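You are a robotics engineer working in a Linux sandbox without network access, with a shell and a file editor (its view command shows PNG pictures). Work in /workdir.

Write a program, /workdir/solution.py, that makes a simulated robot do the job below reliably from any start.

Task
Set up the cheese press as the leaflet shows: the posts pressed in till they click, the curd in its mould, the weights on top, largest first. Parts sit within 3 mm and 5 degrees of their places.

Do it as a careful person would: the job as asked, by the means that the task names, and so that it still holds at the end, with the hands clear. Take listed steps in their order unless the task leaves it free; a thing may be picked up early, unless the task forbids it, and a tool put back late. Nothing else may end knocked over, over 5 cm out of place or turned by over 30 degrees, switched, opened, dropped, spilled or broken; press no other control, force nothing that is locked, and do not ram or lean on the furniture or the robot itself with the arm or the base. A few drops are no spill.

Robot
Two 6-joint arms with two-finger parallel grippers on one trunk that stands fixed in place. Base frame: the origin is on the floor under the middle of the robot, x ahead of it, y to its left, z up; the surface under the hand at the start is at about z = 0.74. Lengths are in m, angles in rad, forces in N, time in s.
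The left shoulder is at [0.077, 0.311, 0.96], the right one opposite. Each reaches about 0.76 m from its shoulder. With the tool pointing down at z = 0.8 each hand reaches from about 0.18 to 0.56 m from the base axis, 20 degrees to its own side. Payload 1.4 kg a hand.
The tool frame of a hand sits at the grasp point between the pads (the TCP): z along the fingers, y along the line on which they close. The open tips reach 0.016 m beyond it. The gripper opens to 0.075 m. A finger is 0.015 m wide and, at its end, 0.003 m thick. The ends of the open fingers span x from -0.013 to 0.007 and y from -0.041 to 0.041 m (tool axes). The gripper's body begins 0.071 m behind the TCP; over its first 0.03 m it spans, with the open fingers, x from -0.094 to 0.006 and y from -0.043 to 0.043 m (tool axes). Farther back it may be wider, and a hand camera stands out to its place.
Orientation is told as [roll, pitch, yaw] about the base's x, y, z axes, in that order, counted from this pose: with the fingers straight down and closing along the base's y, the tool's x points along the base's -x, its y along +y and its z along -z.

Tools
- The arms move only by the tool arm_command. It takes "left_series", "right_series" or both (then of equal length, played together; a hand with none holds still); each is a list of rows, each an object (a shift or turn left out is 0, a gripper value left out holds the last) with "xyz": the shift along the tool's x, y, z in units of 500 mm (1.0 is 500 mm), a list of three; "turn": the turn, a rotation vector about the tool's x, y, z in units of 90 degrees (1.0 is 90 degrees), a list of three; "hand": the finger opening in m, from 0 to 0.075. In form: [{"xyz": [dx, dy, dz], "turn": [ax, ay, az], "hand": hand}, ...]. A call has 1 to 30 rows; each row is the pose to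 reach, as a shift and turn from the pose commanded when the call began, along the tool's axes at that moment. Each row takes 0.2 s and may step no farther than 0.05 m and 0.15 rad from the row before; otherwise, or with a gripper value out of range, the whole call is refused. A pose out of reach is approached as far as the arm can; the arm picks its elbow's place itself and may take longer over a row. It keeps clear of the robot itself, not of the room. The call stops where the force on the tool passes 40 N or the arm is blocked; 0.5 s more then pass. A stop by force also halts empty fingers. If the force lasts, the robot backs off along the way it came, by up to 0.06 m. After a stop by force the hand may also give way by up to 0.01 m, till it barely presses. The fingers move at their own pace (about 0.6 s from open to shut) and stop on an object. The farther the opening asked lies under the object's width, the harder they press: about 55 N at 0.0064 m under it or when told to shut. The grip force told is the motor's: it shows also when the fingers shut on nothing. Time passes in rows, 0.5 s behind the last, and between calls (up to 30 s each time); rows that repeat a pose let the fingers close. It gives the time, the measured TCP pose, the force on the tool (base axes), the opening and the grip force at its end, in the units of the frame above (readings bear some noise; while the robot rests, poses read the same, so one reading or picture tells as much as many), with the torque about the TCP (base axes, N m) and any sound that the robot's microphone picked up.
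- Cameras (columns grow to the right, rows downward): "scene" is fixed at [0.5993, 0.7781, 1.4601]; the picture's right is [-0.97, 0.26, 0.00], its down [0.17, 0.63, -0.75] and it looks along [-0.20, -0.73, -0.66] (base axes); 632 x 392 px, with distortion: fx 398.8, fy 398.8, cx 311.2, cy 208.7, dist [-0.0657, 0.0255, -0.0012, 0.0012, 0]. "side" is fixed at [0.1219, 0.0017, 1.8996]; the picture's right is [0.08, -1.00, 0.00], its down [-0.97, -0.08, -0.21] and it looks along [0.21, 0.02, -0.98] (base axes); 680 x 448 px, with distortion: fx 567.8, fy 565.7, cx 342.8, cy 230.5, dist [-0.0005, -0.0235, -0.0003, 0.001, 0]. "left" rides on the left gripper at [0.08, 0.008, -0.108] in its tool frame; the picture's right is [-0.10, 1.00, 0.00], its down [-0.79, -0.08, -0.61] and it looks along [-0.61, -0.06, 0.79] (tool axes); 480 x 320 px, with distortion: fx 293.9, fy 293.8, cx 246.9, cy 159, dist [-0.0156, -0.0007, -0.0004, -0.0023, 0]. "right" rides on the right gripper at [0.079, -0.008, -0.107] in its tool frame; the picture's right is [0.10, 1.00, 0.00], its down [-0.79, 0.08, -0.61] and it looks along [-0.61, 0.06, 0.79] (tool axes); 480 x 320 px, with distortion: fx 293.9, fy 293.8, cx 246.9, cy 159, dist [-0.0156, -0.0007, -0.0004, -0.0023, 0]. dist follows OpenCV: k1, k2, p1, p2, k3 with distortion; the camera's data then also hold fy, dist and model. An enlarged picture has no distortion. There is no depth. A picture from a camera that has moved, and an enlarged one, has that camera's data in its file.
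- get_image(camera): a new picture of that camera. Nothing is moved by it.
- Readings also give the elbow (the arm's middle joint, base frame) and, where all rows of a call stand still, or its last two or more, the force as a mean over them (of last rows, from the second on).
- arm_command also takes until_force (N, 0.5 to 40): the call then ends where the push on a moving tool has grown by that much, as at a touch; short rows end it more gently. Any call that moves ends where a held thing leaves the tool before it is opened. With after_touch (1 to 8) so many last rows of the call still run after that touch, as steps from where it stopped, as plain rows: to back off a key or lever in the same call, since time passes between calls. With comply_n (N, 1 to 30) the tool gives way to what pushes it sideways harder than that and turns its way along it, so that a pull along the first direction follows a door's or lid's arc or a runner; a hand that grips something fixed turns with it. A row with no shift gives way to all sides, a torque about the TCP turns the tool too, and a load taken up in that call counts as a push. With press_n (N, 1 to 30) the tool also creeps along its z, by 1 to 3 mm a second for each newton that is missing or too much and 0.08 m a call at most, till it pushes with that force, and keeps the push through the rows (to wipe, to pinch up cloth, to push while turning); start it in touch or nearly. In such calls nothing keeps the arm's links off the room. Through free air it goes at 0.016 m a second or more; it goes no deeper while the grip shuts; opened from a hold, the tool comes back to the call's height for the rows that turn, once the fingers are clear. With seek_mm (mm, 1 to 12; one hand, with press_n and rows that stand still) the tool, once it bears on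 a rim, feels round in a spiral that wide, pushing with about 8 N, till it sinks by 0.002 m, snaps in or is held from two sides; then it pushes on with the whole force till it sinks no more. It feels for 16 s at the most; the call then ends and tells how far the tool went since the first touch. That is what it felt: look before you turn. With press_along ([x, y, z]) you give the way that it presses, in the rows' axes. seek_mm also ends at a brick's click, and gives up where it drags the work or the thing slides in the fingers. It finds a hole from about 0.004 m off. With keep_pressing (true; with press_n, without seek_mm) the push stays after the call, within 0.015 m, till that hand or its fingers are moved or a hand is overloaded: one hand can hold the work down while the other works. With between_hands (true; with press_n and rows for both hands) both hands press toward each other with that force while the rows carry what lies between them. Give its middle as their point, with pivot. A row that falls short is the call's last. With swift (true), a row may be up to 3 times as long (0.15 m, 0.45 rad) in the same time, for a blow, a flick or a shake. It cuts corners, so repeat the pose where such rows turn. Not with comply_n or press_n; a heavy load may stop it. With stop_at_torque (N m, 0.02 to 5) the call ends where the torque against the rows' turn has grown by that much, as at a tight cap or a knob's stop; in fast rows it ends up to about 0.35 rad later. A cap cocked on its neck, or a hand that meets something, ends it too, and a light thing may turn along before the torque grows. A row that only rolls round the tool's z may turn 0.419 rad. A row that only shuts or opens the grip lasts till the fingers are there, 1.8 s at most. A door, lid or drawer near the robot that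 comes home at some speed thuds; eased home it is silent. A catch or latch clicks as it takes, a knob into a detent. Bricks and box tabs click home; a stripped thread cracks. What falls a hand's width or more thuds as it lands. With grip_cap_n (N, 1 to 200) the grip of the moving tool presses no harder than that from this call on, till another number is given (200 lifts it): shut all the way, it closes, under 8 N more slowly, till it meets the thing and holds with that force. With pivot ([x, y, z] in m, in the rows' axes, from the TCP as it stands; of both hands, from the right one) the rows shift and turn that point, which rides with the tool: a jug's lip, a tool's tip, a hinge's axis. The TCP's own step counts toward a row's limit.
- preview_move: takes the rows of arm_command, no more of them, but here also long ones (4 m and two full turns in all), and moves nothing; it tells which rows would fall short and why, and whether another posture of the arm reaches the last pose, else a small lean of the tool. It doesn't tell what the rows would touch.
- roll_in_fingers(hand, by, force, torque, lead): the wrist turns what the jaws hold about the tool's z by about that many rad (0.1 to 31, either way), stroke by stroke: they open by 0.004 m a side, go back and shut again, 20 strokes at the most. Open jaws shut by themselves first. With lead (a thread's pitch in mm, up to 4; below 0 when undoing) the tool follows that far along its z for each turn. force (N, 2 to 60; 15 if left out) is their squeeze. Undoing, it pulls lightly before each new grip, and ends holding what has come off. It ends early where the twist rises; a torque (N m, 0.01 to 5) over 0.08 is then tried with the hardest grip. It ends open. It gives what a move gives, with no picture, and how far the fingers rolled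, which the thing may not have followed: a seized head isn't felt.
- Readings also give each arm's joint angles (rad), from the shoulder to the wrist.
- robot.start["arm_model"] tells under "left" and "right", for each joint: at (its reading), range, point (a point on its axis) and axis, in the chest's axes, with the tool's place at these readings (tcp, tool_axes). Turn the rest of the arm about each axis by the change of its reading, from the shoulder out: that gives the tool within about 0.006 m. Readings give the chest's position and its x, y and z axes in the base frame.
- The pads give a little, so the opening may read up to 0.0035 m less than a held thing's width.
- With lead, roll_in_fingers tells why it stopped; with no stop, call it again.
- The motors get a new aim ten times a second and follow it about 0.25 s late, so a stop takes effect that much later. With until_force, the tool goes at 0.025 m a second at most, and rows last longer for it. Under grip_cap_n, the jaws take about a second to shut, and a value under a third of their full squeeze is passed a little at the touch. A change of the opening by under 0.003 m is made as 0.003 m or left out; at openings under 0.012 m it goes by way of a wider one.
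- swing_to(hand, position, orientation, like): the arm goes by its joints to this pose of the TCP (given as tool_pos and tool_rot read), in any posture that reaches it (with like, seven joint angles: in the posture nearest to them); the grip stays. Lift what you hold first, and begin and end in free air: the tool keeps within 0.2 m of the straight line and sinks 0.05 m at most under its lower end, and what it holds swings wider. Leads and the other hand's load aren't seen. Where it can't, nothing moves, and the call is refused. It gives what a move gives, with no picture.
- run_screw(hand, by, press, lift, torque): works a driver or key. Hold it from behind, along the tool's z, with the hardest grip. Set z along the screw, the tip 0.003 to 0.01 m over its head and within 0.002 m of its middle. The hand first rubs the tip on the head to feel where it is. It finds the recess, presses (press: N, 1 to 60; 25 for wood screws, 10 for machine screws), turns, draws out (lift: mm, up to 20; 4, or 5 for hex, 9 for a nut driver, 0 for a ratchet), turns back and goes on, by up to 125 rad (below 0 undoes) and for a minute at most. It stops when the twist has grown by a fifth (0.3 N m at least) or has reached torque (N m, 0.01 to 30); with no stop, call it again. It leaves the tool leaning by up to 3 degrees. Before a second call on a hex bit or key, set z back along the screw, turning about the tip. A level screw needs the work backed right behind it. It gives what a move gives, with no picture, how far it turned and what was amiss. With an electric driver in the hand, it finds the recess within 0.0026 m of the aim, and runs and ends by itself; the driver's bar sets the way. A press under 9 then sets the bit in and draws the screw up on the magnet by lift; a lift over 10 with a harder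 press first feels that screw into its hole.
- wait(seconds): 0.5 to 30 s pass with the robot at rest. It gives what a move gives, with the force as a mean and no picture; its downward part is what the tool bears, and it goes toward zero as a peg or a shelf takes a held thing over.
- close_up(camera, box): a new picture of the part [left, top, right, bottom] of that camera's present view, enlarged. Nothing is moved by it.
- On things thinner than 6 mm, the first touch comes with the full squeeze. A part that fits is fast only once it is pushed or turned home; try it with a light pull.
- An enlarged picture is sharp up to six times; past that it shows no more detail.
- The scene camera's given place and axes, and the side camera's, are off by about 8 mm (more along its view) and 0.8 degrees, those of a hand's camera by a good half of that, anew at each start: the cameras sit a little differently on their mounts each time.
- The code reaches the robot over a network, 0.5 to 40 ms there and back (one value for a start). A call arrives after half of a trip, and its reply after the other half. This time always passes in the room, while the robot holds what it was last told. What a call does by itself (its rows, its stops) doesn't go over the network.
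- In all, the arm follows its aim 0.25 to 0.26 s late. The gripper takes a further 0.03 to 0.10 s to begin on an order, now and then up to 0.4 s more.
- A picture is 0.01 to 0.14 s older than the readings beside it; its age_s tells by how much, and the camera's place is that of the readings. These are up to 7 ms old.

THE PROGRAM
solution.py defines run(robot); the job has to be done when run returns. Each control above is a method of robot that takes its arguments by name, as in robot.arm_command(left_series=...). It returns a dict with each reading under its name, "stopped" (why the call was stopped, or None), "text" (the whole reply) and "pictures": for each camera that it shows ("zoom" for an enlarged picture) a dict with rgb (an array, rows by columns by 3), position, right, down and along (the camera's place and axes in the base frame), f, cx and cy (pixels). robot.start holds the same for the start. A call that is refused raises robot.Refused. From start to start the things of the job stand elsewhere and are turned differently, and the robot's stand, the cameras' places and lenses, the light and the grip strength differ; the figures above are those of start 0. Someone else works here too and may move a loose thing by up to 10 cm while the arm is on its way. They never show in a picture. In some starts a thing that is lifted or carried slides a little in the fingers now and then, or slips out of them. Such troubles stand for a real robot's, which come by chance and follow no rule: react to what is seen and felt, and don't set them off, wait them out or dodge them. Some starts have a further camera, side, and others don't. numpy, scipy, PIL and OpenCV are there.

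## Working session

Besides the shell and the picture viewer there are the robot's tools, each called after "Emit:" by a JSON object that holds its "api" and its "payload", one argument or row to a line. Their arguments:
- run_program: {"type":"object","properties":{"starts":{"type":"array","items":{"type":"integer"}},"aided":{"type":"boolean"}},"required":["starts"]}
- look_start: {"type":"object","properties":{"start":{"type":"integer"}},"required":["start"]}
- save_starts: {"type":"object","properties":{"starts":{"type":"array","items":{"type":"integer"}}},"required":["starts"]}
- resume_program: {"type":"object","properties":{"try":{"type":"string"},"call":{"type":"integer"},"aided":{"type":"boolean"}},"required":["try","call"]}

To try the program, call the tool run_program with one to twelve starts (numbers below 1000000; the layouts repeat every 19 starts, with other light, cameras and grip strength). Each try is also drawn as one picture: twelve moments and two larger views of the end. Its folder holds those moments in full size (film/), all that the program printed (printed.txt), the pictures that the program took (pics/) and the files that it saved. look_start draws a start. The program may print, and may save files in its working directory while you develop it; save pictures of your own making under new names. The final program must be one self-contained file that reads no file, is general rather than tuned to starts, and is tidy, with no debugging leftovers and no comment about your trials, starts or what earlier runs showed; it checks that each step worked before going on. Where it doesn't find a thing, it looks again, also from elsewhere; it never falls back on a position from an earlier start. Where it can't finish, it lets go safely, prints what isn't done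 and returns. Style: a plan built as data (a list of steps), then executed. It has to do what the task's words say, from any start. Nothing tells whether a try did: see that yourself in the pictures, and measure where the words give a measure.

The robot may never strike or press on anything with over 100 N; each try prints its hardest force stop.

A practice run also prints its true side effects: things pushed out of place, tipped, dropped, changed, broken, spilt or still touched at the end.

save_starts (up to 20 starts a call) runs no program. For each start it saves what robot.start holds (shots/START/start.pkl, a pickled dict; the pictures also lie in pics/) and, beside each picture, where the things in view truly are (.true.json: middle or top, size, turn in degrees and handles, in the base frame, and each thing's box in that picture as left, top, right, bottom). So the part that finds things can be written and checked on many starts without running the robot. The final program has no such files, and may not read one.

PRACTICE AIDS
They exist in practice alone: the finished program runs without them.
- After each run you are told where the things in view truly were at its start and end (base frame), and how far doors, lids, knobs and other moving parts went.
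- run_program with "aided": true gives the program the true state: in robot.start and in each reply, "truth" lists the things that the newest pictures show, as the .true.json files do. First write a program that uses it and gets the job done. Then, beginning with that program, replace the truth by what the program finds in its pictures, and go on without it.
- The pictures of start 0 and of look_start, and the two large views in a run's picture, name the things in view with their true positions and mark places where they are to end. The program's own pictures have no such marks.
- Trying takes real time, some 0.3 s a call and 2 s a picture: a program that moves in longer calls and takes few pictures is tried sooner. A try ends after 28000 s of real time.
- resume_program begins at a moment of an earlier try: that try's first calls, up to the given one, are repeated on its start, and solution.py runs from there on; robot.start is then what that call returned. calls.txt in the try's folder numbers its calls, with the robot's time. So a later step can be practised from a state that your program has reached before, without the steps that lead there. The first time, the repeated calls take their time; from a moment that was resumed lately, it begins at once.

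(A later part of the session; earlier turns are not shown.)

```bash
cd /workdir; cat src/a_head.py src/b_shapes.py src/c_parts.py
```

```text
"""Set up the cheese press in the order that its leaflet shows.

Each arm first calibrates its joints and its camera on the press's base. The
parts are found by fitting their outlines to the hand cameras' pictures. One
hand then brings a part to its seat while the other watches from the side.
Lengths are in metres and angles in radians; shapes are written in millimetres.
"""
import copy
import itertools
from contextlib import contextmanager, suppress
from dataclasses import dataclass
from functools import lru_cache
from operator import itemgetter

import cv2
import numpy as np
from scipy.optimize import least_squares
from scipy.spatial import ConvexHull
from scipy.spatial.transform import Rotation

MM = 1e-3
DEG = np.pi / 180
X, Y, Z = np.eye(3)
by_score = itemgetter(0)


class Trouble(Exception):
    """A step did not go as it should."""


class NotFound(Trouble):
    """A part is nowhere on the table."""


class NoWay(Trouble):
    """An arm cannot get to a pose without coming too near to something."""


class Stopped(Trouble):
    """An arm met too much force."""


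# ---------------------------------------------------------------- poses

def turn(vector):
    """The rotation matrix of a rotation vector, or of each of many."""
    vector = np.asarray(vector, float)
    if vector.ndim == 1:
        return cv2.Rodrigues(vector)[0]
    return Rotation.from_rotvec(vector.reshape(-1, 3)).as_matrix().reshape(vector.shape + (3,))


def about(axis, angle):
    return turn(np.multiply.outer(angle, axis))


def pose(place=(0, 0, 0), axes=np.eye(3)):
    place, axes = np.asarray(place, float), np.asarray(axes, float)
    T = np.zeros(np.broadcast_shapes(place.shape[:-1], axes.shape[:-2]) + (4, 4))
    T[..., :3, :3], T[..., :3, 3], T[..., 3, 3] = axes, place, 1
    return T


inv = np.linalg.inv


def apply(T, points):
    points = np.asarray(points, float)
    if T.ndim == 2:
        return points @ T[:3, :3].T + T[:3, 3]
    return points @ np.swapaxes(T[..., :3, :3], -1, -2) + T[..., None, :3, 3]


def raised(T, height):
    return pose(np.multiply.outer(height, Z)) @ T


def nudged(T, change):
    """T shifted by change[:3] and turned about its own origin by change[3:]."""
    return pose(T[:3, 3] + change[:3], turn(change[3:]) @ T[:3, :3])


def gap(T, origin):
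    """The change that nudges origin to T."""
    turned = Rotation.from_matrix(T[:3, :3] @ origin[:3, :3].T).as_rotvec()
    return np.r_[T[:3, 3] - origin[:3, 3], turned]


def norm(vectors):
    return np.linalg.norm(vectors, axis=-1)


def swing(start, end):
    """The least rotation that takes one unit vector to another."""
    axis = np.cross(start, end)
    return turn(axis / (norm(axis) + 1e-12) * np.arctan2(norm(axis), start @ end))


def lean(T):
    return np.arccos(np.clip(T[2, 2], -1, 1))


def spread(shift, angle):
    """Six standard deviations from millimetres and degrees, each one number or three."""
    return np.r_[np.ones(3) * shift * MM, np.ones(3) * angle * DEG]


# ---------------------------------------------------------------- shapes
# Each shape gives its edges as seen from an eye (points and tangents), tells
# which points it hides from an eye, and how far points are from its surface.

def circle(radius, height, count, centre=(0, 0)):
    angle = (np.arange(count) + 0.5) * 2 * np.pi / count
    outward = np.c_[np.cos(angle), np.sin(angle), np.zeros(count)]
    return outward * radius + [*centre, height], outward


def line(start, end, step):
    count = max(1, round(norm(end - start) / step))
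    along = (np.arange(count)[:, None] + 0.5) / count
    return start + along * (end - start), np.tile((end - start) / norm(end - start), (count, 1))


def joined(edges):
    edges = list(edges) or [(np.zeros((0, 3)), np.zeros((0, 3)))]
    return [np.concatenate(column) for column in zip(*edges)]


class Convex:
    """The hull of some corners."""

    def __init__(self, corners):
        self.corners = np.array(corners, float) * MM
        faces = np.unique(ConvexHull(self.corners).equations.round(7), axis=0)
        self.normals, self.offsets = faces[:, :3], faces[:, 3]
        self.middle = (self.corners.min(0) + self.corners.max(0)) / 2
        self.size = norm(self.corners - self.middle).max()

    def hides(self, points, eye, margin):
        near = points @ self.normals.T + self.offsets - margin
        far = self.normals @ eye + self.offsets - margin
        with np.errstate(divide='ignore', invalid='ignore'):
            crossing = near / (near - far)
        enters = np.where((near > 0) & (far <= 0), crossing, 0).max(1)
        leaves = np.where((near <= 0) & (far > 0), crossing, 1).min(1)
        return (enters < leaves) & ~((near > 0) & (far > 0)).any(1)

    def distance(self, points):
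        return (points @ self.normals.T + self.offsets).max(-1)


def box(x, y, z):
    return Convex(list(itertools.product(x, y, z)))


class Slab(Convex):
    """A flat block with round holes (x, y, radius) in its top."""

    def __init__(self, length, width, height, holes=()):
        super().__init__(list(itertools.product((-length / 2, length / 2), (-width / 2, width / 2), (0, height))))
        self.holes = np.reshape(holes, (-1, 3)) * MM
        self.height = height * MM
        self.rim = np.array([(1, 1, 1), (-1, 1, 1), (-1, -1, 1), (1, -1, 1)]) * [length / 2, width / 2, height] * MM
        rim = joined(self.sides(15 * MM))[0]
        self.skin = np.vstack([rim, rim * [1, 1, 0], rim * [0.5, 0.5, 0]])

    def sides(self, step):
        return [line(a, b, step) for a, b in zip(self.rim, np.roll(self.rim, 1, axis=0))]

    def edges(self, eye, step):
        found = self.sides(1.5 * step)
        for x, y, radius in self.holes:
            points, outward = circle(radius, self.height, max(20, int(2 * np.pi * radius / step)), (x, y))
            found.append((points, np.cross(Z, outward)))
        return joined(found)

    def distance(self, points):
        beyond = np.abs(points - self.middle) - (self.rim[0] - self.middle)
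        return norm(np.maximum(beyond, 0)) + np.minimum(beyond.max(-1), 0)


class Lathe:
    """A round body. Its profile (radius, height) runs from the underside outward, up and back in;
    the corners numbered in creases show as lines even where they are not on the silhouette."""

    def __init__(self, profile, creases=()):
        self.profile, self.creases = np.array(profile, float) * MM, creases
        steps = np.diff(self.profile, axis=0)
        self.lengths = norm(steps)
        self.runs = steps / self.lengths[:, None]
        self.normals = self.runs[:, ::-1] * [1, -1]
        self.radius, self.height = self.profile.max(0)
        self.middle, self.size = Z * self.height / 2, np.hypot(self.radius, self.height / 2)
        levels = np.linspace(0, self.height, 2 + int(self.height / 0.02))
        self.skin = np.vstack([circle(self.radius, level, 4 + int(self.radius / 0.003))[0] for level in levels])

    def edges(self, eye, step):
        found = []
        for i, (radius, height) in list(enumerate(self.profile))[1:-1]:
            points, outward = circle(radius, height, max(16, int(2 * np.pi * radius / step)))
            before, after = (n[0] * (outward @ eye - radius) + n[1] * (eye[2] - height) > 0
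                             for n in self.normals[i - 1:i + 1])
            convex = self.runs[i - 1] @ self.normals[i] > 0
            shown = ((before != after) & convex) | (before & after & (i in self.creases))
            found.append((points[shown], np.cross(Z, outward[shown])))
        for start, end, normal in zip(self.profile, self.profile[1:], self.normals):
            if normal[0] < 0.2 or norm(end - start) < step / 2:
                continue
            cosine = (start[0] - normal[1] * (eye[2] - start[1]) / normal[0]) / (norm(eye[:2]) + 1e-9)
            if abs(cosine) < 1:
                for angle in np.arctan2(eye[1], eye[0]) + np.array([-1, 1]) * np.arccos(cosine):
                    plane = np.array([[np.cos(angle), np.sin(angle), 0], Z])
                    found.append(line(start @ plane, end @ plane, step))
        return joined(found)

    def hides(self, points, eye, margin):
        depth = norm(eye - points)[:, None]
        way = (eye - points) / depth
        start = self.profile[:-1] + self.normals * margin
        flat = np.abs(self.normals[:, 0]) < 1e-6
        slope = -self.normals[:, 1] / np.where(flat, 1, self.normals[:, 0])
        pp, pw, ww = ((a[:, :2] * b[:, :2]).sum(1)[:, None] for a, b in ((points, points), (points, way), (way, way)))
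        r0, r1 = start[:, 0] + slope * (points[:, 2:] - start[:, 1]), slope * way[:, 2:]
        a, b, c = ww - r1 * r1, pw - r0 * r1, pp - r0 * r0
        hidden = np.zeros(len(points), bool)
        with np.errstate(divide='ignore', invalid='ignore'):
            for sign in (-1, 1):
                t = np.where(flat, (start[:, 1] - points[:, 2:]) / way[:, 2:], (sign * np.sqrt(b * b - a * c) - b) / a)
                radius = np.sqrt(pp + 2 * t * pw + t * t * ww) - start[:, 0]
                height = points[:, 2:] + t * way[:, 2:] - start[:, 1]
                along = radius * self.runs[:, 0] + height * self.runs[:, 1]
                off = radius * self.normals[:, 0] + height * self.normals[:, 1]
                within = (along > -margin) & (along < self.lengths + margin) & (np.abs(off) < 1e-5)
                hidden |= (within & (t > 0.4 * MM) & (t < depth)).any(1)
        return hidden

    def distance(self, points):
        radius, height = norm(points[..., :2]), points[..., 2]
        least, inside = np.inf, False
        for (r, z), (dr, dz), length in zip(self.profile, self.runs, self.lengths):
            along = np.clip((radius - r) * dr + (height - z) * dz, 0, length)
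            least = np.minimum(least, np.hypot(radius - r - along * dr, height - z - along * dz))
            if dz:
                inside = inside ^ (((z > height) != (z + length * dz > height)) & (radius < r + (height - z) * dr / dz))
        return np.where(inside, -least, least)


class Wire:
    """Bare edges that hide nothing."""

    def __init__(self, *lines):
        self.lines = [np.array(points, float) * MM for points in lines]
        self.middle = np.vstack(self.lines).mean(0)

    def edges(self, eye, step):
        return joined(line(a, b, step) for points in self.lines for a, b in zip(points, points[1:]))

    def hides(self, points, eye, margin):
        return np.zeros(len(points), bool)


class Group:
    """Shapes fixed to each other, each given with its offset."""

    def __init__(self, *members):
        self.members = [(shape, np.array(offset, float) * MM) for shape, offset in members]
        balls = np.array([(*(shape.middle + offset), shape.size) for shape, offset in self.members])
        self.middle = balls[:, :3].mean(0)
        self.size = (norm(balls[:, :3] - self.middle) + balls[:, 3]).max()

    @property
    def skin(self):
        return np.vstack([shape.skin + offset for shape, offset in self.members])

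    def edges(self, eye, step):
        found = [(shape.edges(eye - offset, step), offset) for shape, offset in self.members]
        return joined((points + offset, tangents) for (points, tangents), offset in found)

    def hides(self, points, eye, margin):
        return np.any([shape.hides(points - offset, eye - offset, margin) for shape, offset in self.members], axis=0)

    def distance(self, points):
        return np.min([shape.distance(points - offset) for shape, offset in self.members], axis=0)


@dataclass(eq=False)
class Thing:
    """A shape at a pose. The origin of a part is the middle of its foot."""
    shape: object
    pose: np.ndarray

    @property
    def place(self):
        return self.pose[:3, 3]

    @property
    def middle(self):
        return apply(self.pose, self.shape.middle)


# ---------------------------------------------------------------- the press and the hand

def bored(radius, height, bore):
    """A ring with chamfered edges."""
    return Lathe([(bore, 2), (10, 0), (radius - 0.8, 0), (radius, 0.8), (radius, height - 0.8),
                  (radius - 0.8, height), (10, height), (bore, height - 2), (bore, 2)], creases=(5, 7))


TABLE, BOARD = 0.74, 0.749
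HOLES = [(x, y) for x in (-82, 82) for y in (-52, 52)]
RACK_HOLES = [(0, y) for y in (-90, -30, 30, 90)]

BASE = Slab(210, 150, 35, [(0, 0, 49)] + [(x, y, 6.7) for x, y in HOLES])
DISH = Lathe([(0, 0), (46.5, 0), (47.5, 1), (47.5, 22), (45, 22), (45, 4), (34.5, 4), (34.5, 10), (32.4, 10),
              (30.25, 4), (0, 4)], creases=(3, 4, 7, 8))
MOULD = Lathe([(0, 0), (29.5, 0), (29.5, 56), (27.9, 56), (27.9, 2), (0, 2)], creases=(2, 3))
CURD = Lathe([(0, 0), (22.5, 0), (24.5, 4), (25, 12), (25, 25), (24.5, 33), (22.5, 37), (0, 37)], creases=(6,))
FOLLOWER = Lathe([(0, 0), (25.5, 0), (25.5, 8), (8, 8), (8, 23), (6, 27), (0, 27)], creases=(2, 5))
PUSHER = bored(20, 32, 8.7)
POST = Lathe([(0, 0), (5, 0), (6.3, 3), (6.3, 24.9), (7, 25), (7, 127), (5.8, 134), (3.5, 139), (0, 139)],
             creases=(4, 7))
PEG = Lathe([(0, 0), (7, 0), (7, 78), (4.5, 86), (0, 86)], creases=(3,))
PLATE = Group((Slab(200, 140, 14, [(x, y, 8.5) for x, y in HOLES]), (0, 0, 0)), (PEG, (0, 0, 14)))
LARGE, MIDDLE, SMALL = (bored(radius, 26.3, 7.9) for radius in (29, 25, 21))
RACK = Slab(30, 220, 22)

# Colours as a picture's tones give them: green, log(red / green), log(blue / green); and how far each may be off.
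BLACK = (135, 0, 0), (35, 0.05, 0.05)
COLOURS = {DISH: ((138, -0.23, 0.2), (40, 0.12, 0.08)), MOULD: ((192, 0, -0.025), (50, 0.05, 0.05)),
           CURD: ((235, 0.025, -0.135), (40, 0.05, 0.05)), FOLLOWER: ((245, 0, -0.01), (35, 0.05, 0.05)),
           PUSHER: ((138, 0.125, -0.11), (30, 0.05, 0.06)), LARGE: BLACK, MIDDLE: BLACK, SMALL: BLACK}

PLATFORM = Thing(box((-100, 170), (-435, 435), (790, 855)), np.eye(4))


def leaflet_behind(x):
    """The room that the leaflet may take up, leaning back behind the things that reach out to x."""
    near = x / MM + 45
    side = (near, 740), (near + 135, 1010), (near + 400, 1010), (near + 400, 740)
    return Thing(Convex([(x, y, z) for y in (-300, 300) for x, z in side]), np.eye(4))


# A finger's cross-sections in the tool frame: z, the x of its far edge, its thickness. Its near face is at x = 7.
FINGER = [(16, -7, 2.3), (6, -13, 3.6), (-5, -22, 5.6), (-15, -31, 7.9), (-25, -41, 12.1), (-35, -51, 16.3),
          (-46, -64, 20), (-56, -90, 23), (-68, -92, 23)]

# The edges of the open fingers that their own camera sees against the room.
OPEN_FINGERS = Wire(*(line for side in (-1, 1) for line in (
    [(7, side * (37.5 + out), z) for z, out in ((12, 2.5), (8, 3.5), (2, 4.6), (-12, 7.1), (-19, 9.6), (-35, 16.3))],
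    [(x, side * 37.5, z) for x, z in ((-6.4, 9), (-9.9, 5), (-14.6, 0), (-18.7, -6), (-27.7, -20))])))


@lru_cache(maxsize=None)
def hand_shape(opening_mm):
    pieces = [box((-94, 6), (-50, 50), (-101, -71)), box((-78, -10), (-32, 32), (-200, -101)),
              box((-10, 60), (-8, 8), (-124, -114))]
    for side, (first, last) in itertools.product((-1, 1), ((0, 3), (2, 6), (5, 9))):
        pieces.append(Convex([(x, side * (opening_mm / 2 + out), z) for z, far, thickness in FINGER[first:last]
                              for x, out in ((7, 0), (7, thickness), (far, 0), (far, thickness))]))
    return Group(*((piece, (0, 0, 0)) for piece in pieces))


@lru_cache(maxsize=None)
def hand_balls(opening_mm):
    """Balls (x, y, z, radius) that fill the fingers, the gripper's body, the wrist and, last, the camera."""
    balls = []
    for side, (z, far, thickness) in itertools.product((-1, 1), FINGER):
        radius = thickness / 2
        for x in np.linspace(far + radius, 7 - radius, 2 + int((7 - far) / (thickness + 8))):
            balls.append((x, side * (opening_mm / 2 + radius), min(z, 16 - radius), radius))
    balls += [(x, y, -86, 15) for x in np.linspace(-79, -7, 5) for y in np.linspace(-36, 36, 5)]
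    balls += [(-44, 0, z, 40) for z in (-125, -165)]
    balls += [(x, 0, -118, 10) for x in (5, 25, 45, 65)] + [(86, 0, -114, 22)]
    return np.array(balls) * MM
```

```bash
cd /workdir; cat src/d_kinematics.py src/f_arm.py
```

```text
# ---------------------------------------------------------------- kinematics
# Joint angles: swivel, shoulder, elbow, wrist pitch, wrist yaw, roll.

SHOULDER_OFFSET, UPPER_ARM, FOREARM, WRIST_LINK = 0.02, 0.264, 0.25224, 0.074
FOREARM_BEND = 0.24017
WRIST_TO_TCP = np.array([0.044, 0, 0.1663])
FINGERS_DOWN = np.diag([-1.0, 1, -1])
JOINT_RANGE = np.array([(-2.5, 2.5), (-1.53, 2.05), (0.45, 3.05), (-1.535, 1.535), (-1.535, 1.535), (-2.059, 2.059)])
STIFFNESS = np.array([80, 75, 68, 12, 12, 12])  # N m / rad


def forward(axis, q):
    """The tool's pose and the places of shoulder, elbow, forearm's end and wrist, for an arm on this swivel axis."""
    swivel, shoulder, elbow, wrist, yaw, roll = np.moveaxis(q, -1, 0)
    pitch = shoulder + elbow + wrist - np.pi
    outward = np.stack([np.cos(swivel), np.sin(swivel), 0 * swivel], -1)
    chain = [axis + SHOULDER_OFFSET * outward]
    for length, angle in ((UPPER_ARM, shoulder), (FOREARM, shoulder + elbow - FOREARM_BEND), (-WRIST_LINK, pitch)):
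        chain.append(chain[-1] + length * (np.sin(angle)[..., None] * outward + np.cos(angle)[..., None] * Z))
    axes = about(Z, swivel) @ about(Y, pitch) @ about(X, yaw) @ about(Z, roll) @ FINGERS_DOWN
    return pose(chain[-1] + axes @ WRIST_TO_TCP, axes), np.stack(chain, -2)


def backward(axis, T):
    """The joint angles for a pose of the tool. The elbow is straight where the pose is too far."""
    wrist = T[..., :3, 3] - T[..., :3, :3] @ WRIST_TO_TCP - axis
    swivel = np.arctan2(wrist[..., 1], wrist[..., 0])
    M = about(Z, -swivel) @ T[..., :3, :3] @ FINGERS_DOWN
    pitch = np.arctan2(M[..., 0, 2], M[..., 2, 2])
    out = norm(wrist[..., :2]) - SHOULDER_OFFSET + WRIST_LINK * np.sin(pitch)
    up = wrist[..., 2] + WRIST_LINK * np.cos(pitch)
    bend = np.arccos(np.clip((out ** 2 + up ** 2 - UPPER_ARM ** 2 - FOREARM ** 2) / (2 * UPPER_ARM * FOREARM), -1, 1))
    shoulder = np.arctan2(out, up) - np.arctan2(FOREARM * np.sin(bend), UPPER_ARM + FOREARM * np.cos(bend))
    elbow = bend + FOREARM_BEND
    return np.stack([swivel, shoulder, elbow, pitch + np.pi - shoulder - elbow,
                     -np.arcsin(np.clip(M[..., 1, 2], -1, 1)), np.arctan2(M[..., 1, 0], M[..., 1, 1])], -1)


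def give(q, force):
    """How far each soft joint gives while the tool presses straight down with a force."""
    rises = forward(0 * Z, q[..., None, :] + 1e-4 * np.eye(6))[0][..., 2, 3] - forward(0 * Z, q)[0][..., None, 2, 3]
    return -force * rises / 1e-4 / STIFFNESS


def leeway(q):
    """How far the joint nearest to a limit is from it; below zero where one is past it."""
    return np.minimum(q - JOINT_RANGE[:, 0], JOINT_RANGE[:, 1] - q).min(-1)


def pointing(heading, tilt):
    """The tool's axes with the fingers tilted from straight down toward a heading."""
    return about(Z, heading) @ about(Y, -tilt) @ FINGERS_DOWN


def sagged(q, errors):
    """The true joint angles at these readings; errors holds six offsets and the wrist's give under the hand."""
    pitch = q[..., 1:4].sum(-1) - np.pi
    return q + errors[:6] - np.multiply.outer(np.sin(pitch) * errors[6], np.eye(6)[3])


# ---------------------------------------------------------------- an arm

PICTURE = np.array([480, 320])
OPEN = 0.075


class Arm:
    """Poses that go in and out of an arm are true ones: its readings and commands pass through its calibration."""

    def __init__(self, robot, side):
        self.robot, self.side = robot, side
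        self.outward = 1 if side == 'left' else -1
        self.axis = np.array(robot.start['chest position']) + [0.06, 0.3 * self.outward, 0]
        self.errors = np.zeros(7)   # of the joints, see sagged
        self.stand = np.eye(4)      # from where the arm is said to stand to where it does
        self.drift = np.eye(4)      # what pictures near the press have added to the calibration
        self.lead = np.zeros(6)     # how far the joints' commands run ahead to make up for friction and load
        self.held = None            # the thing in the fingers
        self.grip = None            # its pose in the tool frame
        self.sounds = ''
        self.take(robot.start)
        self.aim = self.reading
        self.lens = View(robot.start['pictures'][side])
        self.told_mount = self.mount = inv(self.reading) @ self.lens.pose

    def take(self, reply):
        self.reply = reply
        swivel, shoulder, _, elbow, wrist, yaw, roll = reply[f'{self.side}_joint angles']
        mirror = self.outward
        self.joints = np.array([-mirror * swivel, shoulder, elbow, wrist, mirror * (yaw - np.pi / 2), mirror * roll])
        self.reading = forward(self.axis, self.joints)[0]
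        self.opening = reply[f'{self.side}_gripper_width']
        self.sounds += str(reply.get('heard') or '')
        if self.held:
            self.held.pose = self.tool @ self.grip

    @property
    def tool(self):
        return self.tool_at(self.joints)

    @property
    def hand(self):
        return Thing(hand_shape(round(self.opening / MM)), self.tool)

    def tool_at(self, joints):
        return self.drift @ self.stand @ forward(self.axis, sagged(joints, self.errors))[0]

    def joints_for(self, T):
        return sagged(backward(self.axis, inv(self.drift @ self.stand) @ T), -self.errors)

    def leeway(self, T):
        return leeway(self.joints_for(T))

    def bearing(self, place):
        return np.arctan2(place[..., 1] - self.axis[1], place[..., 0] - self.axis[0])

    def station(self, radius, bearing, roll, tilt, height=0.98):
        """A pose about the shoulder. Bearing and roll are in degrees toward the arm's own side."""
        bearing, roll = self.outward * bearing * DEG, self.outward * roll * DEG
        place = self.axis * [1, 1, 0] + [radius * np.cos(bearing), radius * np.sin(bearing), height]
        return pose(place, pointing(bearing + roll, tilt * DEG))

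    def viewpoint(self, target, distance, heading, tilt):
        """The tool's pose that has the target in the part of the picture that is free of the fingers."""
        ray = self.mount[:3, :3] @ [0, -0.21, 0.978]
        axes = pointing(heading, tilt)
        back = self.mount[:3, 3] + np.multiply.outer(distance, ray)
        return pose(target - (axes @ back[..., None])[..., 0], axes)

    def play(self, rows, **options):
        """Send rows; it is a trouble if they are stopped or fall short."""
        self.take(self.robot.arm_command(**{f'{self.side}_series': rows}, **options))
        stopped = self.reply['stopped']
        if not stopped and not any('out of reach' in key for key in self.reply):
            return
        self.aim, self.lead = self.reading, np.zeros(6)
        if not stopped:
            self.relax()
            raise NoWay(f'the {self.side} arm fell short')
        if 'left the tool' in stopped:
            self.lose()
        raise Stopped(f'the {self.side} arm was stopped')

    def relax(self):
        """Command the very pose that the arm is at."""
        place, axes, joints = (list(self.reply[f'{self.side}_{key}']) for key in ('tool_pos', 'tool_rot', 'joint angles'))
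        with suppress(self.robot.Refused):
            self.take(self.robot.swing_to(hand=self.side, position=place, orientation=axes, like=joints))

    def lose(self):
        """Give up what was held as fallen straight down."""
        if self.held:
            self.held.pose[2, 3], self.held = BOARD, None
        raise Trouble(f'it slipped out of the {self.side} hand')

    def follow(self, aims):
        for begin in range(0, len(aims), 30):
            steps = inv(self.aim) @ aims[begin:begin + 30]
            turns = Rotation.from_matrix(steps[:, :3, :3]).as_rotvec()
            self.play([{'xyz': (step[:3, 3] / 0.5).tolist(), 'turn': (turned / (np.pi / 2)).tolist()}
                       for step, turned in zip(steps, turns)])
            self.aim = self.aim @ steps[-1]

    def move(self, *goals, pace=1.0, rows=2):
        """Go through the goals: straight where the tool hardly turns, else by the joints."""
        aims = [self.aim]
        for goal in goals:
            start, end = aims[-1], forward(self.axis, np.clip(self.joints_for(goal) + self.lead, *JOINT_RANGE.T))[0]
            probe = self.between(start, end, np.linspace(0, 1, 13))
            hops = np.array([gap(b, a) for a, b in zip(probe, probe[1:])])
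            swept = np.abs(np.diff(backward(self.axis, probe), axis=0)).max()
            length = 12 * max(norm(hops[:, :3]).max() / 0.04, norm(hops[:, 3:]).max() / 0.12, swept / 0.14) / pace
            for count in itertools.count(rows):
                speeds = np.minimum(0.3 * np.minimum(np.arange(1, count + 1), np.arange(count, 0, -1)), 1)
                if speeds.sum() >= length:
                    break
            aims.extend(self.between(start, end, np.cumsum(speeds) / speeds.sum()))
        self.follow(np.array(aims[1:]))

    def between(self, start, end, shares):
        change = gap(end, start)
        if norm(change[3:]) < 0.15 and norm(change[:2]) < 0.06:
            steps = np.outer(shares, change)
            return pose(start[:3, 3] + steps[:, :3], turn(steps[:, 3:]) @ start[:3, :3])
        start, end = backward(self.axis, start), backward(self.axis, end)
        return forward(self.axis, start + np.outer(shares, end - start))[0]

    def miss(self, goal):
        """The shift and turn that the foot of what is held, or else the tool, lacks of its goal."""
        point = pose(self.grip[:3, 3] if self.held else 0 * Z)
        return gap(goal @ point, self.tool @ point)

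    def correct(self, goal, miss, spared):
        """Lead the joints so as to make up for most of a miss. A small turn is spared and left to friction."""
        point = pose(self.grip[:3, 3] if self.held else 0 * Z)
        change = 0.8 * np.r_[miss[:3], miss[3:] * max(0, 1 - spared / (norm(miss[3:]) + 1e-9))]
        self.lead = self.lead + self.joints_for(nudged(goal @ point, change) @ inv(point)) - self.joints_for(goal)

    def settle(self, goal, sideways, upward, tries, askew=1.3 * DEG):
        """Go to a goal and correct till the readings are within the tolerances; give the miss that is left."""
        if self.leeway(goal) < -0.01:
            raise NoWay(f'the {self.side} arm does not reach')
        lags = []
        while True:
            self.move(goal, pace=0.5, rows=3)
            miss = self.miss(goal)
            lags.append(gap(self.aim, self.reading)[:3])
            if norm(lags[-1] - lags[0]) > 12 * MM:
                self.lead = np.zeros(6)
                raise Stopped(f'the {self.side} hand is held back')
            if len(lags) == tries or (norm(miss[:2]) < sideways and abs(miss[2]) < upward and norm(miss[3:]) < askew):
                return miss
            self.correct(goal, miss, askew / 3)

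    def descend(self, goals):
        """Go down through goals that lie a few millimetres apart; tell whether the hand kept up with them."""
        lead, lags = self.lead, []
        for goal in goals:
            self.move(goal, pace=0.5, rows=3)
            miss = self.miss(goal)
            lags.append(-miss[2])
            if lags[-1] > min(lags[-2:]) + 3.5 * MM or lags[-1] > lags[0] + 7 * MM:
                self.lead = lead
                return False
            self.correct(goal, miss * [1, 1, 0, 1, 1, 1], 0.5 * DEG)
        return True

    def push(self, force):
        """Press straight down with about this force, and ease off. Each soft joint is led by what it will give."""
        joints, lead = backward(self.axis, self.aim), give(self.joints, force)
        rising = np.linspace(0, 1, 3 + min(int(np.abs(lead).sum() / 0.06), 7))[1:]
        shares = np.r_[rising, 1, 1, 1, rising[::-1], 0]
        self.follow(forward(self.axis, np.clip(joints + np.outer(shares, lead), *JOINT_RANGE.T))[0])

    def set_fingers(self, opening, **options):
        self.play([{'hand': float(np.clip(opening, 0, OPEN))}] + [{}] * 3, **options)

    def look(self, points=None):
        """A picture from the hand's camera: all of its view, or enlarged to hold the points."""
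        middle, size = PICTURE / 2, 1.0
        if points is not None:
            self.lens.pose = self.tool @ self.mount
            pixels = np.clip(self.lens.project(points), 0, PICTURE)
            size = np.clip(((np.ptp(pixels, axis=0) + 24) / PICTURE).max(), 0.25, 1)
            middle = np.clip((pixels.min(0) + pixels.max(0)) / 2, size * PICTURE / 2, PICTURE - size * PICTURE / 2)
        frame = np.r_[middle - size * PICTURE / 2, middle + size * PICTURE / 2].round().astype(int)
        view = View(self.robot.close_up(camera=self.side, box=frame.tolist())['pictures']['zoom'])
        view.joints, view.hand = self.joints, self.hand.shape
        return self.locate(view)

    def locate(self, view):
        view.pose, view.mount = self.tool_at(view.joints) @ self.mount, self.mount
        return view
```

```bash
cd /workdir; cat src/j_job.py
```

```text
# ---------------------------------------------------------------- the plan

@dataclass(frozen=True)
class Put:
    """Bring a part to its seat. Heights and places are in millimetres."""
    part: str
    guide: str        # the part that centres it
    seat: tuple       # where its foot ends, in the base's frame
    mouth: float      # how high over the seat its foot is when it meets the guide
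    drop: float = 0   # how high over the seat it is let go
    slack: float = 3  # how far off its seat it may seem to be, once it is let go

    def __str__(self):
        return f'put {self.part} in its place'


@dataclass(frozen=True)
class Press:
    """Push a part down, ever harder, till it clicks."""
    part: str
    forces: tuple = (14, 20, 26, 32, 37)

    def __str__(self):
        return f'press {self.part} in till it clicks'


def leaflet_steps(holes):
    steps = [Put('the dish', 'the base', (0, 0, 29), mouth=6),
             Put('the mould', 'the dish', (0, 0, 33), mouth=7),
             Put('the curd', 'the mould', (0, 0, 36.5), mouth=53, drop=34, slack=8),
             Put('the follower', 'the mould', (0, 0, 73.5), mouth=16, slack=4),
             Put('the pusher', 'the follower', (0, 0, 82.5), mouth=18, slack=4)]
    for post, hole in zip(POSTS, holes):
        steps += [Put(post, 'the base', (*hole, 16.5), mouth=19), Press(post)]
    return steps + [Put('the plate', 'the base', (0, 0, 114.5), mouth=40),
                    Put('the large weight', 'the plate', (0, 0, 128.5), mouth=86),
                    Put('the middle weight', 'the plate', (0, 0, 154.8), mouth=60),
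                    Put('the small weight', 'the plate', (0, 0, 181.1), mouth=34)]


POSTS = ['post 1', 'post 2', 'post 3', 'post 4']
ROUND_PARTS = [{DISH: 'the dish'}, {MOULD: 'the mould'}, {CURD: 'the curd'}, {FOLLOWER: 'the follower'},
               {PUSHER: 'the pusher'},
               {LARGE: 'the large weight', MIDDLE: 'the middle weight', SMALL: 'the small weight'}]

# Stations from which the table is surveyed: radius, bearing, roll, tilt.
SURVEY = [(0.2, 65, -75, -5), (0.24, 40, -40, -5), (0.33, 35, 0, 3), (0.33, 20, 0, 20), (0.33, -10, 0, 20),
          (0.33, -40, 0, 20), (0.33, -35, 0, 3), (0.33, 0, 0, 3), (0.24, -5, 0, -3), (0.25, -50, -30, -5),
          (0.22, -35, 85, -5), (0.2, 10, 80, -5)]
REST = (0.22, 35, 0, 0)

# Views of the base for the calibration: distance, roll, tilt.
CALIBRATION = [(0.30, -70, 15), (0.38, -40, 35), (0.29, -10, 0), (0.36, 20, 25), (0.29, 75, 5), (0.36, 55, 35),
               (0.42, 0, 40), (0.25, 0, 20)]

PARTS_LAYER = Thing(box((170, 1000), (-800, 800), (700, 790)), np.eye(4))
POSTS_LAYER = Thing(box((170, 1000), (-800, 800), (700, 890)), np.eye(4))
SWINGS = np.array([0, -5, 5, -10, 10, -17, 17, -25, 25]) * DEG
TRIES = 7  # for a step
DIPS = 6   # of a part into its guide's mouth, in one try


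# ---------------------------------------------------------------- knowing the table

class Workplace:
    """The two arms and what they know of the table."""

    def __init__(self, robot):
        self.arms = [Arm(robot, 'left'), Arm(robot, 'right')]
        self.things = {}
        self.fixtures = [FLOOR, PLATFORM]
        self.seated = []    # the parts on the base
        self.middles = {}   # for each arm, the middle of the parts on its side

    @property
    def base(self):
        return self.things['the base']

    @property
    def obstacles(self):
        return self.fixtures + list(self.things.values())

    @property
    def scenery(self):
        return [PLATFORM] + list(self.things.values())

    def other(self, arm):
        return self.arms[arm is self.arms[0]]

    def nearer(self, place):
        return min(self.arms, key=lambda arm: norm(place - arm.axis))

    def note(self, *args):
        pass

    @contextmanager
    def keeping_high(self):
        """Stay above anything that may stand on the table."""
        self.fixtures.append(POSTS_LAYER)
        try:
            yield
        finally:
            self.fixtures.remove(POSTS_LAYER)

    def go(self, arm, *goals):
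        """Go to the first of the goals that there is a free way to."""
        for goal in goals:
            route = path_to(arm, goal, self.obstacles + [PARTS_LAYER], self.other(arm))
            with suppress(NoWay):
                if route:
                    return arm.move(*route)
        raise NoWay(f'the {arm.side} arm finds no free way')

    def rest(self, arm):
        if norm(arm.miss(arm.station(*REST)) * LEVERS) > 0.02:
            self.go(arm, arm.station(*REST))

    def regard(self, arm, target, distance, heading, tilt, part=None):
        """Bring a camera to where it sees a target, or all of a part, about as asked; tell whether it could."""
        tools = vantages(arm, target, distance, heading, tilt, self.obstacles + [PARTS_LAYER], self.other(arm))
        points = apply(part.pose, part.shape.skin) if part else target[None]
        shown = in_view(arm, tools, points, [thing for thing in self.scenery if thing is not part] if part else [PLATFORM])
        with suppress(NoWay):
            self.go(arm, *tools[shown >= max([0.2, *shown]) - 0.15][:20:5])
            return True
        return False

    def survey(self, arm, shift):
        views = []
        self.rest(self.other(arm))
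        for radius, bearing, roll, tilt in SURVEY:
            tool = arm.station(radius, bearing + shift, roll, tilt)
            if arm.leeway(tool) > 0.02 and hand_room(tool[None], OPEN, self.obstacles)[0] > 0.025:
                with suppress(NoWay):
                    self.go(arm, tool)
                    views.append(arm.look())
        self.rest(arm)
        return views

    def learn(self):
        """Survey the table, calibrate the arms on the base, and find the parts."""
        for arm in self.arms:
            arm.move(arm.station(*REST))
        seen, sightings, base = [], [], None

        def sight(arm, view):
            nonlocal base
            seen.append((arm, arm.locate(view)))
            if base is None or len(outline(Thing(BASE, base), view, [PLATFORM])[0]) > 60:
                sighting = sight_base(arm, view, base)
                if sighting:
                    sightings.append(sighting)
                    base = calibrate(self.arms, sightings)

        for shift in (0, 12, -8):
            for arm in self.arms:
                for view in self.survey(arm, shift):
                    sight(arm, view)
            if base is not None:
                break
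        else:
            raise NotFound('the base is not to be found')
        surveyed = list(seen)
        with self.keeping_high():
            for arm in self.arms:
                for distance, roll, tilt in CALIBRATION:
                    target = apply(base, Z * BASE.height)
                    if self.regard(arm, target, distance, arm.bearing(target) + arm.outward * roll * DEG, tilt * DEG):
                        sight(arm, arm.look())
                self.rest(arm)
                sightings += filter(None, [sight_fingers(arm, [view for whose, view in seen if whose is arm])])
        self.things['the base'] = Thing(BASE, calibrate(self.arms, sightings))
        self.take_stock([arm.locate(view) for arm, view in surveyed])
        if 'the rack' not in self.things:
            self.search('the rack')
        for name in ['the plate'] + [name for names in ROUND_PARTS for name in names.values()]:
            if name not in self.things:
                with suppress(NotFound):
                    self.search(name)
        self.fixtures.append(leaflet_behind(max(self.base.place[0], self.things['the rack'].place[0])))
        self.middles = {arm: np.mean([thing.place for thing in self.things.values()
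                                      if self.nearer(thing.place) is arm and thing is not self.base], axis=0)
                        for arm in self.arms}

    def take_stock(self, views):
        """Look in the views for the parts whose places are not known."""
        def enter(name, thing):
            if thing:
                self.things[name] = thing

        if 'the rack' not in self.things:
            for name, thing in zip(['the rack'] + POSTS, find_rack(views, self.scenery) or ()):
                enter(name, thing)
        if 'the plate' not in self.things:
            enter('the plate', find_plate(views, self.scenery))
        for names in ROUND_PARTS:
            shapes = [shape for shape, name in names.items() if name not in self.things]
            for shape, thing in find_round(shapes, views, self.scenery).items():
                enter(names[shape], thing)
        for name in POSTS:
            if name not in self.things and 'the rack' in self.things:
                holes = [self.things['the rack'].pose @ pose(np.r_[hole, 0] * MM) for hole in RACK_HOLES]
                enter(name, find_post(holes, views, self.scenery))

    def search(self, name):
        """Find a part that is not where it was: first near there, then all over the table."""
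        lost = self.things.pop(name, None)
        with self.keeping_high():
            if lost:
                near, views = np.r_[lost.place[:2], BOARD], []
                for arm in (self.nearer(near), self.other(self.nearer(near))):
                    self.rest(self.other(arm))
                    for roll in (-50, 0, 50):
                        if self.regard(arm, near, 0.36, arm.bearing(near) + roll * DEG, 5 * DEG):
                            views.append(arm.look())
                    self.take_stock(views)
                    self.note('searched', name, views)
                    if name in self.things:
                        return
            for shift in (12, -8):
                self.take_stock([view for arm in self.arms for view in self.survey(arm, shift)])
                if name in self.things:
                    return
        raise NotFound(f'{name} is not to be found')

    def spot(self, part, views, reach):
        """Measure a part anew near where it was; tell whether it is there."""
        others = [thing for thing in self.scenery if thing is not part]
        starts = [pose(slide(part, views[0], others, 2 * reach)) @ part.pose, part.pose]
        shift, angle = 5, 7
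        if part.shape in COLOURS:
            starts += leanings(starts[0], part.shape, 15 * DEG)
        elif part.shape is POST and lean(part.pose) < 30 * DEG:
            starts, shift, angle = [pose([*T[:2, 3], part.place[2]]) for T in starts], (5, 5, 0.5), 0.05
        quality, found = fit_from(starts, part.shape, views, others, shift, angle, reach)
        self.note('spot', quality, part, found or part)
        if quality < telling(part.shape):
            return False
        if part.shape in COLOURS and lean(found.pose) < 4 * DEG:
            found.pose = leanings(found.pose, part.shape, 0)[0]
        if part.shape is not PLATE:
            found.pose = pose(found.place, swing(part.pose[:3, 2], found.pose[:3, 2]) @ part.pose[:3, :3])
        part.pose = found.pose
        return True

    def check_base(self, arm):
        """Follow the base, and what is on it, if it has been pushed aside."""
        base, press, top = self.base, [self.base] + self.seated, apply(self.base.pose, Z * BASE.height)
        arm.drift = np.eye(4)
        if not self.regard(arm, top, 0.34, arm.bearing(top), 25 * DEG):
            return
        view, told = arm.look(), [thing.pose for thing in press]
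        shift = view.on_level(view.project([top + slide(base, view, self.scenery, 40 * MM)]), top[2])[0] - top
        for thing in press:
            thing.pose = pose(shift) @ thing.pose
        freedoms = [Freedom(press, base.pose, spread((20, 20, 0.01), (0.01, 0.01, 5))),
                    Freedom([view], view.pose, spread(1.5, 0.2))]
        quality = fit([base], [view], freedoms, self.scenery, 8 * MM).quality(base)
        self.note('base', quality, gap(base.pose, told[0]) * 1e3)
        if quality > 0.65 and norm(gap(base.pose, told[0]) * LEVERS) > 4 * MM:
            self.other(arm).drift = np.eye(4)
        else:
            for thing, was in zip(press, told):
                thing.pose = was


# ---------------------------------------------------------------- the work

class Worker(Workplace):
    """Carries out the steps."""

    def __init__(self, robot):
        super().__init__(robot)
        self.tries = 0       # how often the present step has gone wrong
        self.origin = None   # where the part in hand was taken from

    @property
    def holder(self):
        return next((arm for arm in self.arms if arm.held), None)

    @property
    def clicked(self):
        return any(word in arm.sounds for arm in self.arms for word in ('snap', 'click'))

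    def do(self, step):
        """Carry out a step, and try again where it goes wrong."""
        action = {Put: self.put, Press: self.press}[type(step)]
        for self.tries in range(TRIES):
            try:
                if self.tries:
                    self.back_off()
                    self.check_base(self.other(self.holder) if self.holder else self.nearer(self.base.place))
                return action(step)
            except NotFound:
                raise
            except Trouble as trouble:
                print(f'{step.part}: {trouble}')
                self.note('trouble', str(trouble))
        raise Trouble(f'{TRIES} tries have failed')

    def back_off(self):
        """Raise the hands that are low, with what they hold, and take them to their rests."""
        for arm in self.arms:
            if not arm.held and arm.opening < OPEN - 0.005:
                arm.set_fingers(arm.opening + 0.012)
            if load_room(arm, arm.tool[None], self.obstacles)[0] < 0.03:
                with suppress(NoWay):
                    arm.move(above(arm, arm.tool, arm.tool[2, 3] + 0.06), pace=0.5)
        for arm in sorted(self.arms, key=lambda arm: bool(arm.held)) * 2:
            with suppress(NoWay):
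                self.rest(arm)

    def finish(self):
        """Put back what is held, and take the hands away."""
        for _ in range(3):
            with suppress(Trouble):
                self.back_off()
                if not self.holder:
                    return
                self.set_down(self.holder, self.origin)

    def seat(self, step):
        return self.base.pose @ pose(np.array(step.seat) * MM)

    def site(self, step):
        return Site(raised(self.seat(step), step.drop * MM), (step.mouth - step.drop + 20) * MM,
                    [self.base] + self.seated, step.part == 'the plate')

    def put(self, step):
        if not self.holder:
            if self.is_there(step):
                return
            self.take(step.part, self.site(step))
        arm = self.holder
        self.bring(arm, step)
        self.let_go(arm)
        if not self.inspect(arm, step):
            raise Trouble('it does not sit as it should')

    def is_there(self, step):
        """Where a part was let go or lost over its seat, look again whether it sits there."""
        part, seat = self.things.get(step.part), self.seat(step)
        if not part or norm(part.place[:2] - seat[:2, 3]) > 0.015:
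            return False
        part.pose, arm = pose(seat[:3, 3], seat[:3, :3]), self.nearer(part.place)
        self.rest(self.other(arm))
        if not self.regard(arm, part.middle, 0.26, arm.bearing(part.place), 20 * DEG):
            return False
        self.post_watcher(arm, part, part.pose, arm.tool)
        return self.inspect(arm, step)

    # ------------------------------------------------------------ taking a part

    def take(self, name, site):
        """Pick a part up so that it can go to a site; where it lies badly for that, move it to an open place first."""
        grasp, view = self.look_over(name, site)
        part = self.things[name]
        if grasp.score < 0.15 or (HOLDS[part.shape].uneven and lean(part.pose) > DEG):
            place = self.open_place(grasp.arm, part)
            self.note('staged', place.pose[:3, 3] * 1e3)
            self.grasp(plan_grasp(grasp.arm, part, place, self.obstacles), part, view)
            self.lift(grasp.arm)
            self.set_down(grasp.arm, place.pose @ plan_spin(grasp.arm, place, self.obstacles))
            grasp, view = self.look_over(name, site)
            part = self.things[name]
        self.grasp(grasp, part, view)
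        self.lift(grasp.arm)

    def open_place(self, arm, part):
        """A site on the table, amid where the parts were laid out, with room round it."""
        steps = np.arange(-0.12, 0.13, 0.02)
        places = np.array([(*(self.middles[arm][:2] + step), BOARD + MM) for step in itertools.product(steps, steps)])
        room = clearance(places[:, None] + 0.02 * Z, part.shape.size, [t for t in self.scenery if t is not part])
        cost = norm(places - self.middles[arm]) + 6 * np.maximum(0.03 - room, 0)
        cost += 2 * np.maximum(0.28 - norm(places[:, :2] - arm.axis[:2]), 0)
        return Site(pose(places[cost.argmin()]), 0.05, [FLOOR])

    def look_over(self, name, site):
        """Look at a part from above with the arm that suits it best; give that arm's grasp and its view."""
        for _ in range(3):
            part = self.things.get(name)
            if part:
                grasp = plan_grasp(self.nearer(part.place), part, site, self.obstacles)
                if grasp.score < 0.15:
                    farther = plan_grasp(self.other(grasp.arm), part, site, self.obstacles)
                    grasp = farther if farther.score > 0.3 else grasp
                arm, tool = grasp.arm, part.pose @ grasp.tool
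                self.rest(self.other(arm))
                arm.drift = np.eye(4)
                heading = np.arctan2(-tool[0, 1], tool[1, 1])
                if self.regard(arm, part.middle, 0.24 + part.shape.size, heading, 10 * DEG, part):
                    view = arm.look(apply(part.pose, part.shape.skin * 1.5))
                    if self.spot(part, [view], 6 * MM):
                        return plan_grasp(arm, part, site, self.obstacles), view
            self.search(name)
        raise Trouble('it is not seen well enough')

    def grasp(self, grasp, part, *views):
        """Come down on a part, looking at it on the way, and shut the fingers on it."""
        arm, hold = grasp.arm, HOLDS[part.shape]
        self.note('grasp', grasp)
        if grasp.score < 0:
            raise Trouble('there is no way to take it')
        arm.set_fingers(hold.opening * MM)
        self.go(arm, raised(part.pose @ grasp.tool, 0.055))
        for heights in ((0.025, 0), (0,)):
            if not self.spot(part, [arm.look(apply(part.pose, part.shape.skin * 1.2)), *views], 3 * MM):
                raise Trouble('it is not where it was')
            for height in heights:
                goal = raised(part.pose @ grasp.tool, height)
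                if norm(arm.miss(goal)[:3]) > 1.5 * MM:
                    arm.settle(goal, 1.5 * MM, 1.5 * MM + 0.1 * height, tries=4)
        arm.set_fingers(0, grip_cap_n=hold.force)
        self.note('closed', arm)
        if not max(hold.width - 5, 1) < arm.opening / MM < hold.width + 3:
            arm.set_fingers(hold.opening * MM)
            raise Trouble('the fingers did not shut on it')
        arm.held, arm.grip, self.origin = part, inv(arm.tool) @ part.pose, part.pose
        arm.grip[1, 3] = inv(grasp.tool)[1, 3]

    def lift(self, arm):
        """Lift a part, and see how it lies in the fingers."""
        part = arm.held
        for each in self.arms:
            each.sounds = ''
        arm.settle(raised(arm.tool, 0.055), 4 * MM, 5 * MM, tries=3)
        self.check_grip(arm, [arm.look(apply(part.pose, part.shape.skin * 1.2))], arm.hand)

    def check_grip(self, arm, views, hand):
        """Follow a part that has slid or swung in the fingers."""
        part, hold = arm.held, HOLDS[arm.held.shape]
        quality = refit(part, views, self.scenery + [hand] * (len(views) > 1), hand.pose, hold.play, SWINGS)
        self.note('grip', arm, quality, inv(hand.pose) @ part.pose)
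        if arm.opening / MM < max(hold.width - 7, 0.5) or (quality < 0.35 and hold.width < 7):
            arm.lose()
        if quality < 0.35:
            part.pose = arm.tool @ arm.grip
            raise Trouble('it is not seen in the fingers')
        arm.grip = inv(hand.pose) @ part.pose

    def set_down(self, arm, place):
        """Set the part in hand down at a pose on the table."""
        tool = place @ inv(arm.grip)
        self.rest(self.other(arm))
        self.go(arm, raised(tool, 0.05))
        for height in (0.025, 0.007):
            arm.settle(raised(tool, height), 1.5 * MM, 1.5 * MM, tries=4)
        arm.move(tool, pace=0.5, rows=3)
        self.let_go(arm)

    def let_go(self, arm):
        """Open the fingers, and rise from the part."""
        part, arm.held = arm.held, None
        arm.set_fingers(HOLDS[part.shape].release * MM)
        arm.lead = np.zeros(6)
        arm.move(above(arm, arm.tool, arm.tool[2, 3] + 0.045), pace=0.5)

    # ------------------------------------------------------------ seating it

    def post_watcher(self, arm, part, mouth, tool):
        """Bring the idle hand to where it sees a part at its guide's mouth past the working hand."""
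        watcher, target = self.other(arm), mouth[:3, 3]
        blocks = [thing for thing in self.scenery + [Thing(arm.hand.shape, tool)] if thing is not part]
        heading = watcher.bearing(target) + (0, 40, -40)[self.tries % 3] * DEG
        tools = vantages(watcher, target, 0.32, heading, 30 * DEG, self.obstacles, arm, tool)[:120]
        own, rays = target - apply(tool, arm.mount[:3, 3]), target - (tools @ watcher.mount)[:, :3, 3]
        across = norm(np.cross(own, rays)) / norm(own) / norm(rays)
        shown = in_view(watcher, tools, apply(raised(mouth, 5 * MM), part.shape.skin), blocks)
        self.go(watcher, *tools[np.argsort(0.002 * np.arange(len(tools)) - shown - across)[:60:6]])

    def measure(self, arm, step, reach):
        """Look with both hands; correct what is known of the hands, the part and its guide. Give the part's quality."""
        watcher, part, guide = self.other(arm), self.things[step.part], self.things[step.guide]
        points = np.vstack([apply(thing.pose, thing.shape.skin) for thing in (part, self.base)])
        hand, views = arm.hand, [arm.look(points), watcher.look(points)]
        before, others = [view.pose for view in views], self.scenery + [hand]
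        things = list(dict.fromkeys([self.base, guide]))

        def freedoms():
            moving = [views[0], hand] + [part] * bool(arm.held)
            return ([Freedom(moving, hand.pose, spread(2, 0.4)), Freedom([views[1]], views[1].pose, spread(2, 0.3))]
                    + [loose(thing, 0.7, 0.3) for thing in things[1:]])

        match = fit(things, views, freedoms(), others, reach)
        if max(match.quality(thing) for thing in things) < 0.55:
            raise Trouble('the press is not where it was')
        if arm.held:
            self.check_grip(arm, views, hand)
        else:
            fit([part], views, [loose(part, 2, 3)], others, 4 * MM)
        own = Freedom([part], hand.pose, HOLDS[part.shape].play) if arm.held else loose(part, 2, 3)
        match = fit([part] + things, views, freedoms() + [own], others, 2 * MM)
        self.note('measure', arm, step, match, [part] + things, views, hand)
        for each, view, told in zip((arm, watcher), views, before):
            each.drift = view.pose @ inv(told) @ each.drift
        if arm.held:
            arm.grip = inv(hand.pose) @ part.pose
        return match.quality(part)

    def line_up(self, arm, step, place, askew=1.3 * DEG):
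        """Bring the part in hand to a pose, by the readings and by sight."""
        for _ in range(4):
            self.note('settled', arm.settle(place() @ inv(arm.grip), 0.7 * MM, 1.5 * MM, tries=7, askew=askew))
            self.measure(arm, step, 2 * MM)
            if norm(arm.held.place[:2] - place()[:2, 3]) < MM and lean(arm.held.pose) < 1.15 * askew:
                break

    def bring(self, arm, step):
        """Carry the part over its seat, line it up with its guide, lower it, and centre it on the base."""
        part, guide = arm.held, self.things[step.guide]
        spin = plan_spin(arm, self.site(step), self.obstacles)

        def place(height):
            aside = (guide.place - self.base.place) * [1, 1, 0] * (height > step.drop + 3)
            return pose(aside + Z * height * MM) @ self.seat(step) @ spin

        self.rest(self.other(arm))
        self.go(arm, place(step.mouth + 22) @ inv(arm.grip))
        self.post_watcher(arm, part, place(step.mouth), place(step.mouth) @ inv(arm.grip))
        self.measure(arm, step, 5 * MM)
        heights = np.linspace(step.mouth - 1, step.drop + 2.5, 2 + int((step.mouth - step.drop - 3.5) / 7))
        for _ in range(DIPS):
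            self.line_up(arm, step, lambda: place(step.mouth + 3.5))
            if arm.descend([place(height) @ inv(arm.grip) for height in heights]):
                break
            self.note('caught', (part.place - self.seat(step)[:3, 3]) * 1e3, np.array(arm.reply[arm.side + '_force']))
        else:
            raise Trouble('it is caught on the way down')
        if step.drop:
            self.line_up(arm, step, lambda: place(step.drop), askew=0.35 * DEG)
        else:
            if part.shape in (DISH, MOULD, FOLLOWER, PUSHER):
                self.line_up(arm, step, lambda: place(2.5))
            arm.settle(place(0) @ inv(arm.grip), 2 * MM, 1.2 * MM, tries=3)
            self.note('down', arm, step)
            self.measure(arm, step, 2 * MM)
        offset = (part.place - place(step.drop)[:3, 3]) / MM
        if offset[2] > np.clip(0.4 * (step.mouth - step.drop), 3.5, 6) or norm(offset[:2]) > 4:
            arm.lead = np.zeros(6)
            raise Trouble('it does not go into its place')

    def inspect(self, arm, step):
        """Tell whether a part sits in its place."""
        part, seat = self.things[step.part], self.seat(step)
        part.pose = raised(part.pose, seat[2, 3] - part.place[2])
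        quality = self.measure(arm, step, 2.5 * MM)
        offset = (part.place - seat[:3, 3]) / MM
        sits = quality > 0.45 and max(norm(offset[:2]), abs(offset[2])) < step.slack and lean(part.pose) < 5 * DEG * step.slack / 3
        if sits:
            part.pose = pose([*part.place[:2], seat[2, 3]], swing(part.pose[:3, 2], Z) @ part.pose[:3, :3])
            if step.drop:
                part.pose = pose([*self.things[step.guide].place[:2], seat[2, 3]])
            self.seated.append(part)
        return sits

    # ------------------------------------------------------------ pressing it home

    def press(self, step):
        """Take hold of a part anew, and push till it clicks. The arms take turns if it does not."""
        if self.clicked:
            return
        part, shove = self.things[step.part], Shove(step.forces[2], [self.base] + self.seated)
        near, far = (plan_grasp(arm, part, shove, self.obstacles)
                     for arm in (self.nearer(part.place), self.other(self.nearer(part.place))))
        grasp = far if far.score > (0.15 if self.tries % 2 else near.score + 0.3) else near
        arm, stand = grasp.arm, part.pose
        self.rest(self.other(arm))
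        self.grasp(grasp, part)
        try:
            for force in step.forces:
                with suppress(Stopped, NoWay):
                    arm.push(force)
                self.note('pushed', force, (part.place - stand[:3, 3]) * 1e3)
                if self.clicked or part.place[2] < stand[2, 3] - 0.02:
                    break
        finally:
            part.pose = stand
            self.let_go(arm)
        if not self.clicked:
            raise Trouble('it did not click')


def run(robot):
    worker, steps = Worker(robot), leaflet_steps(HOLES)
    try:
        worker.learn()
        worker.note('learnt')
        left_shoulder = apply(inv(worker.base.pose), worker.arms[0].axis)[:2] / MM
        steps = leaflet_steps(sorted(HOLES, key=lambda hole: -norm(hole - left_shoulder)))
        while steps:
            worker.note('step', steps[0])
            worker.do(steps[0])
            steps.pop(0)
    except (Trouble, robot.Refused) as trouble:
        print(f'Stopped: {trouble}. Not done:', '; '.join(map(str, steps)))
    worker.finish()
```

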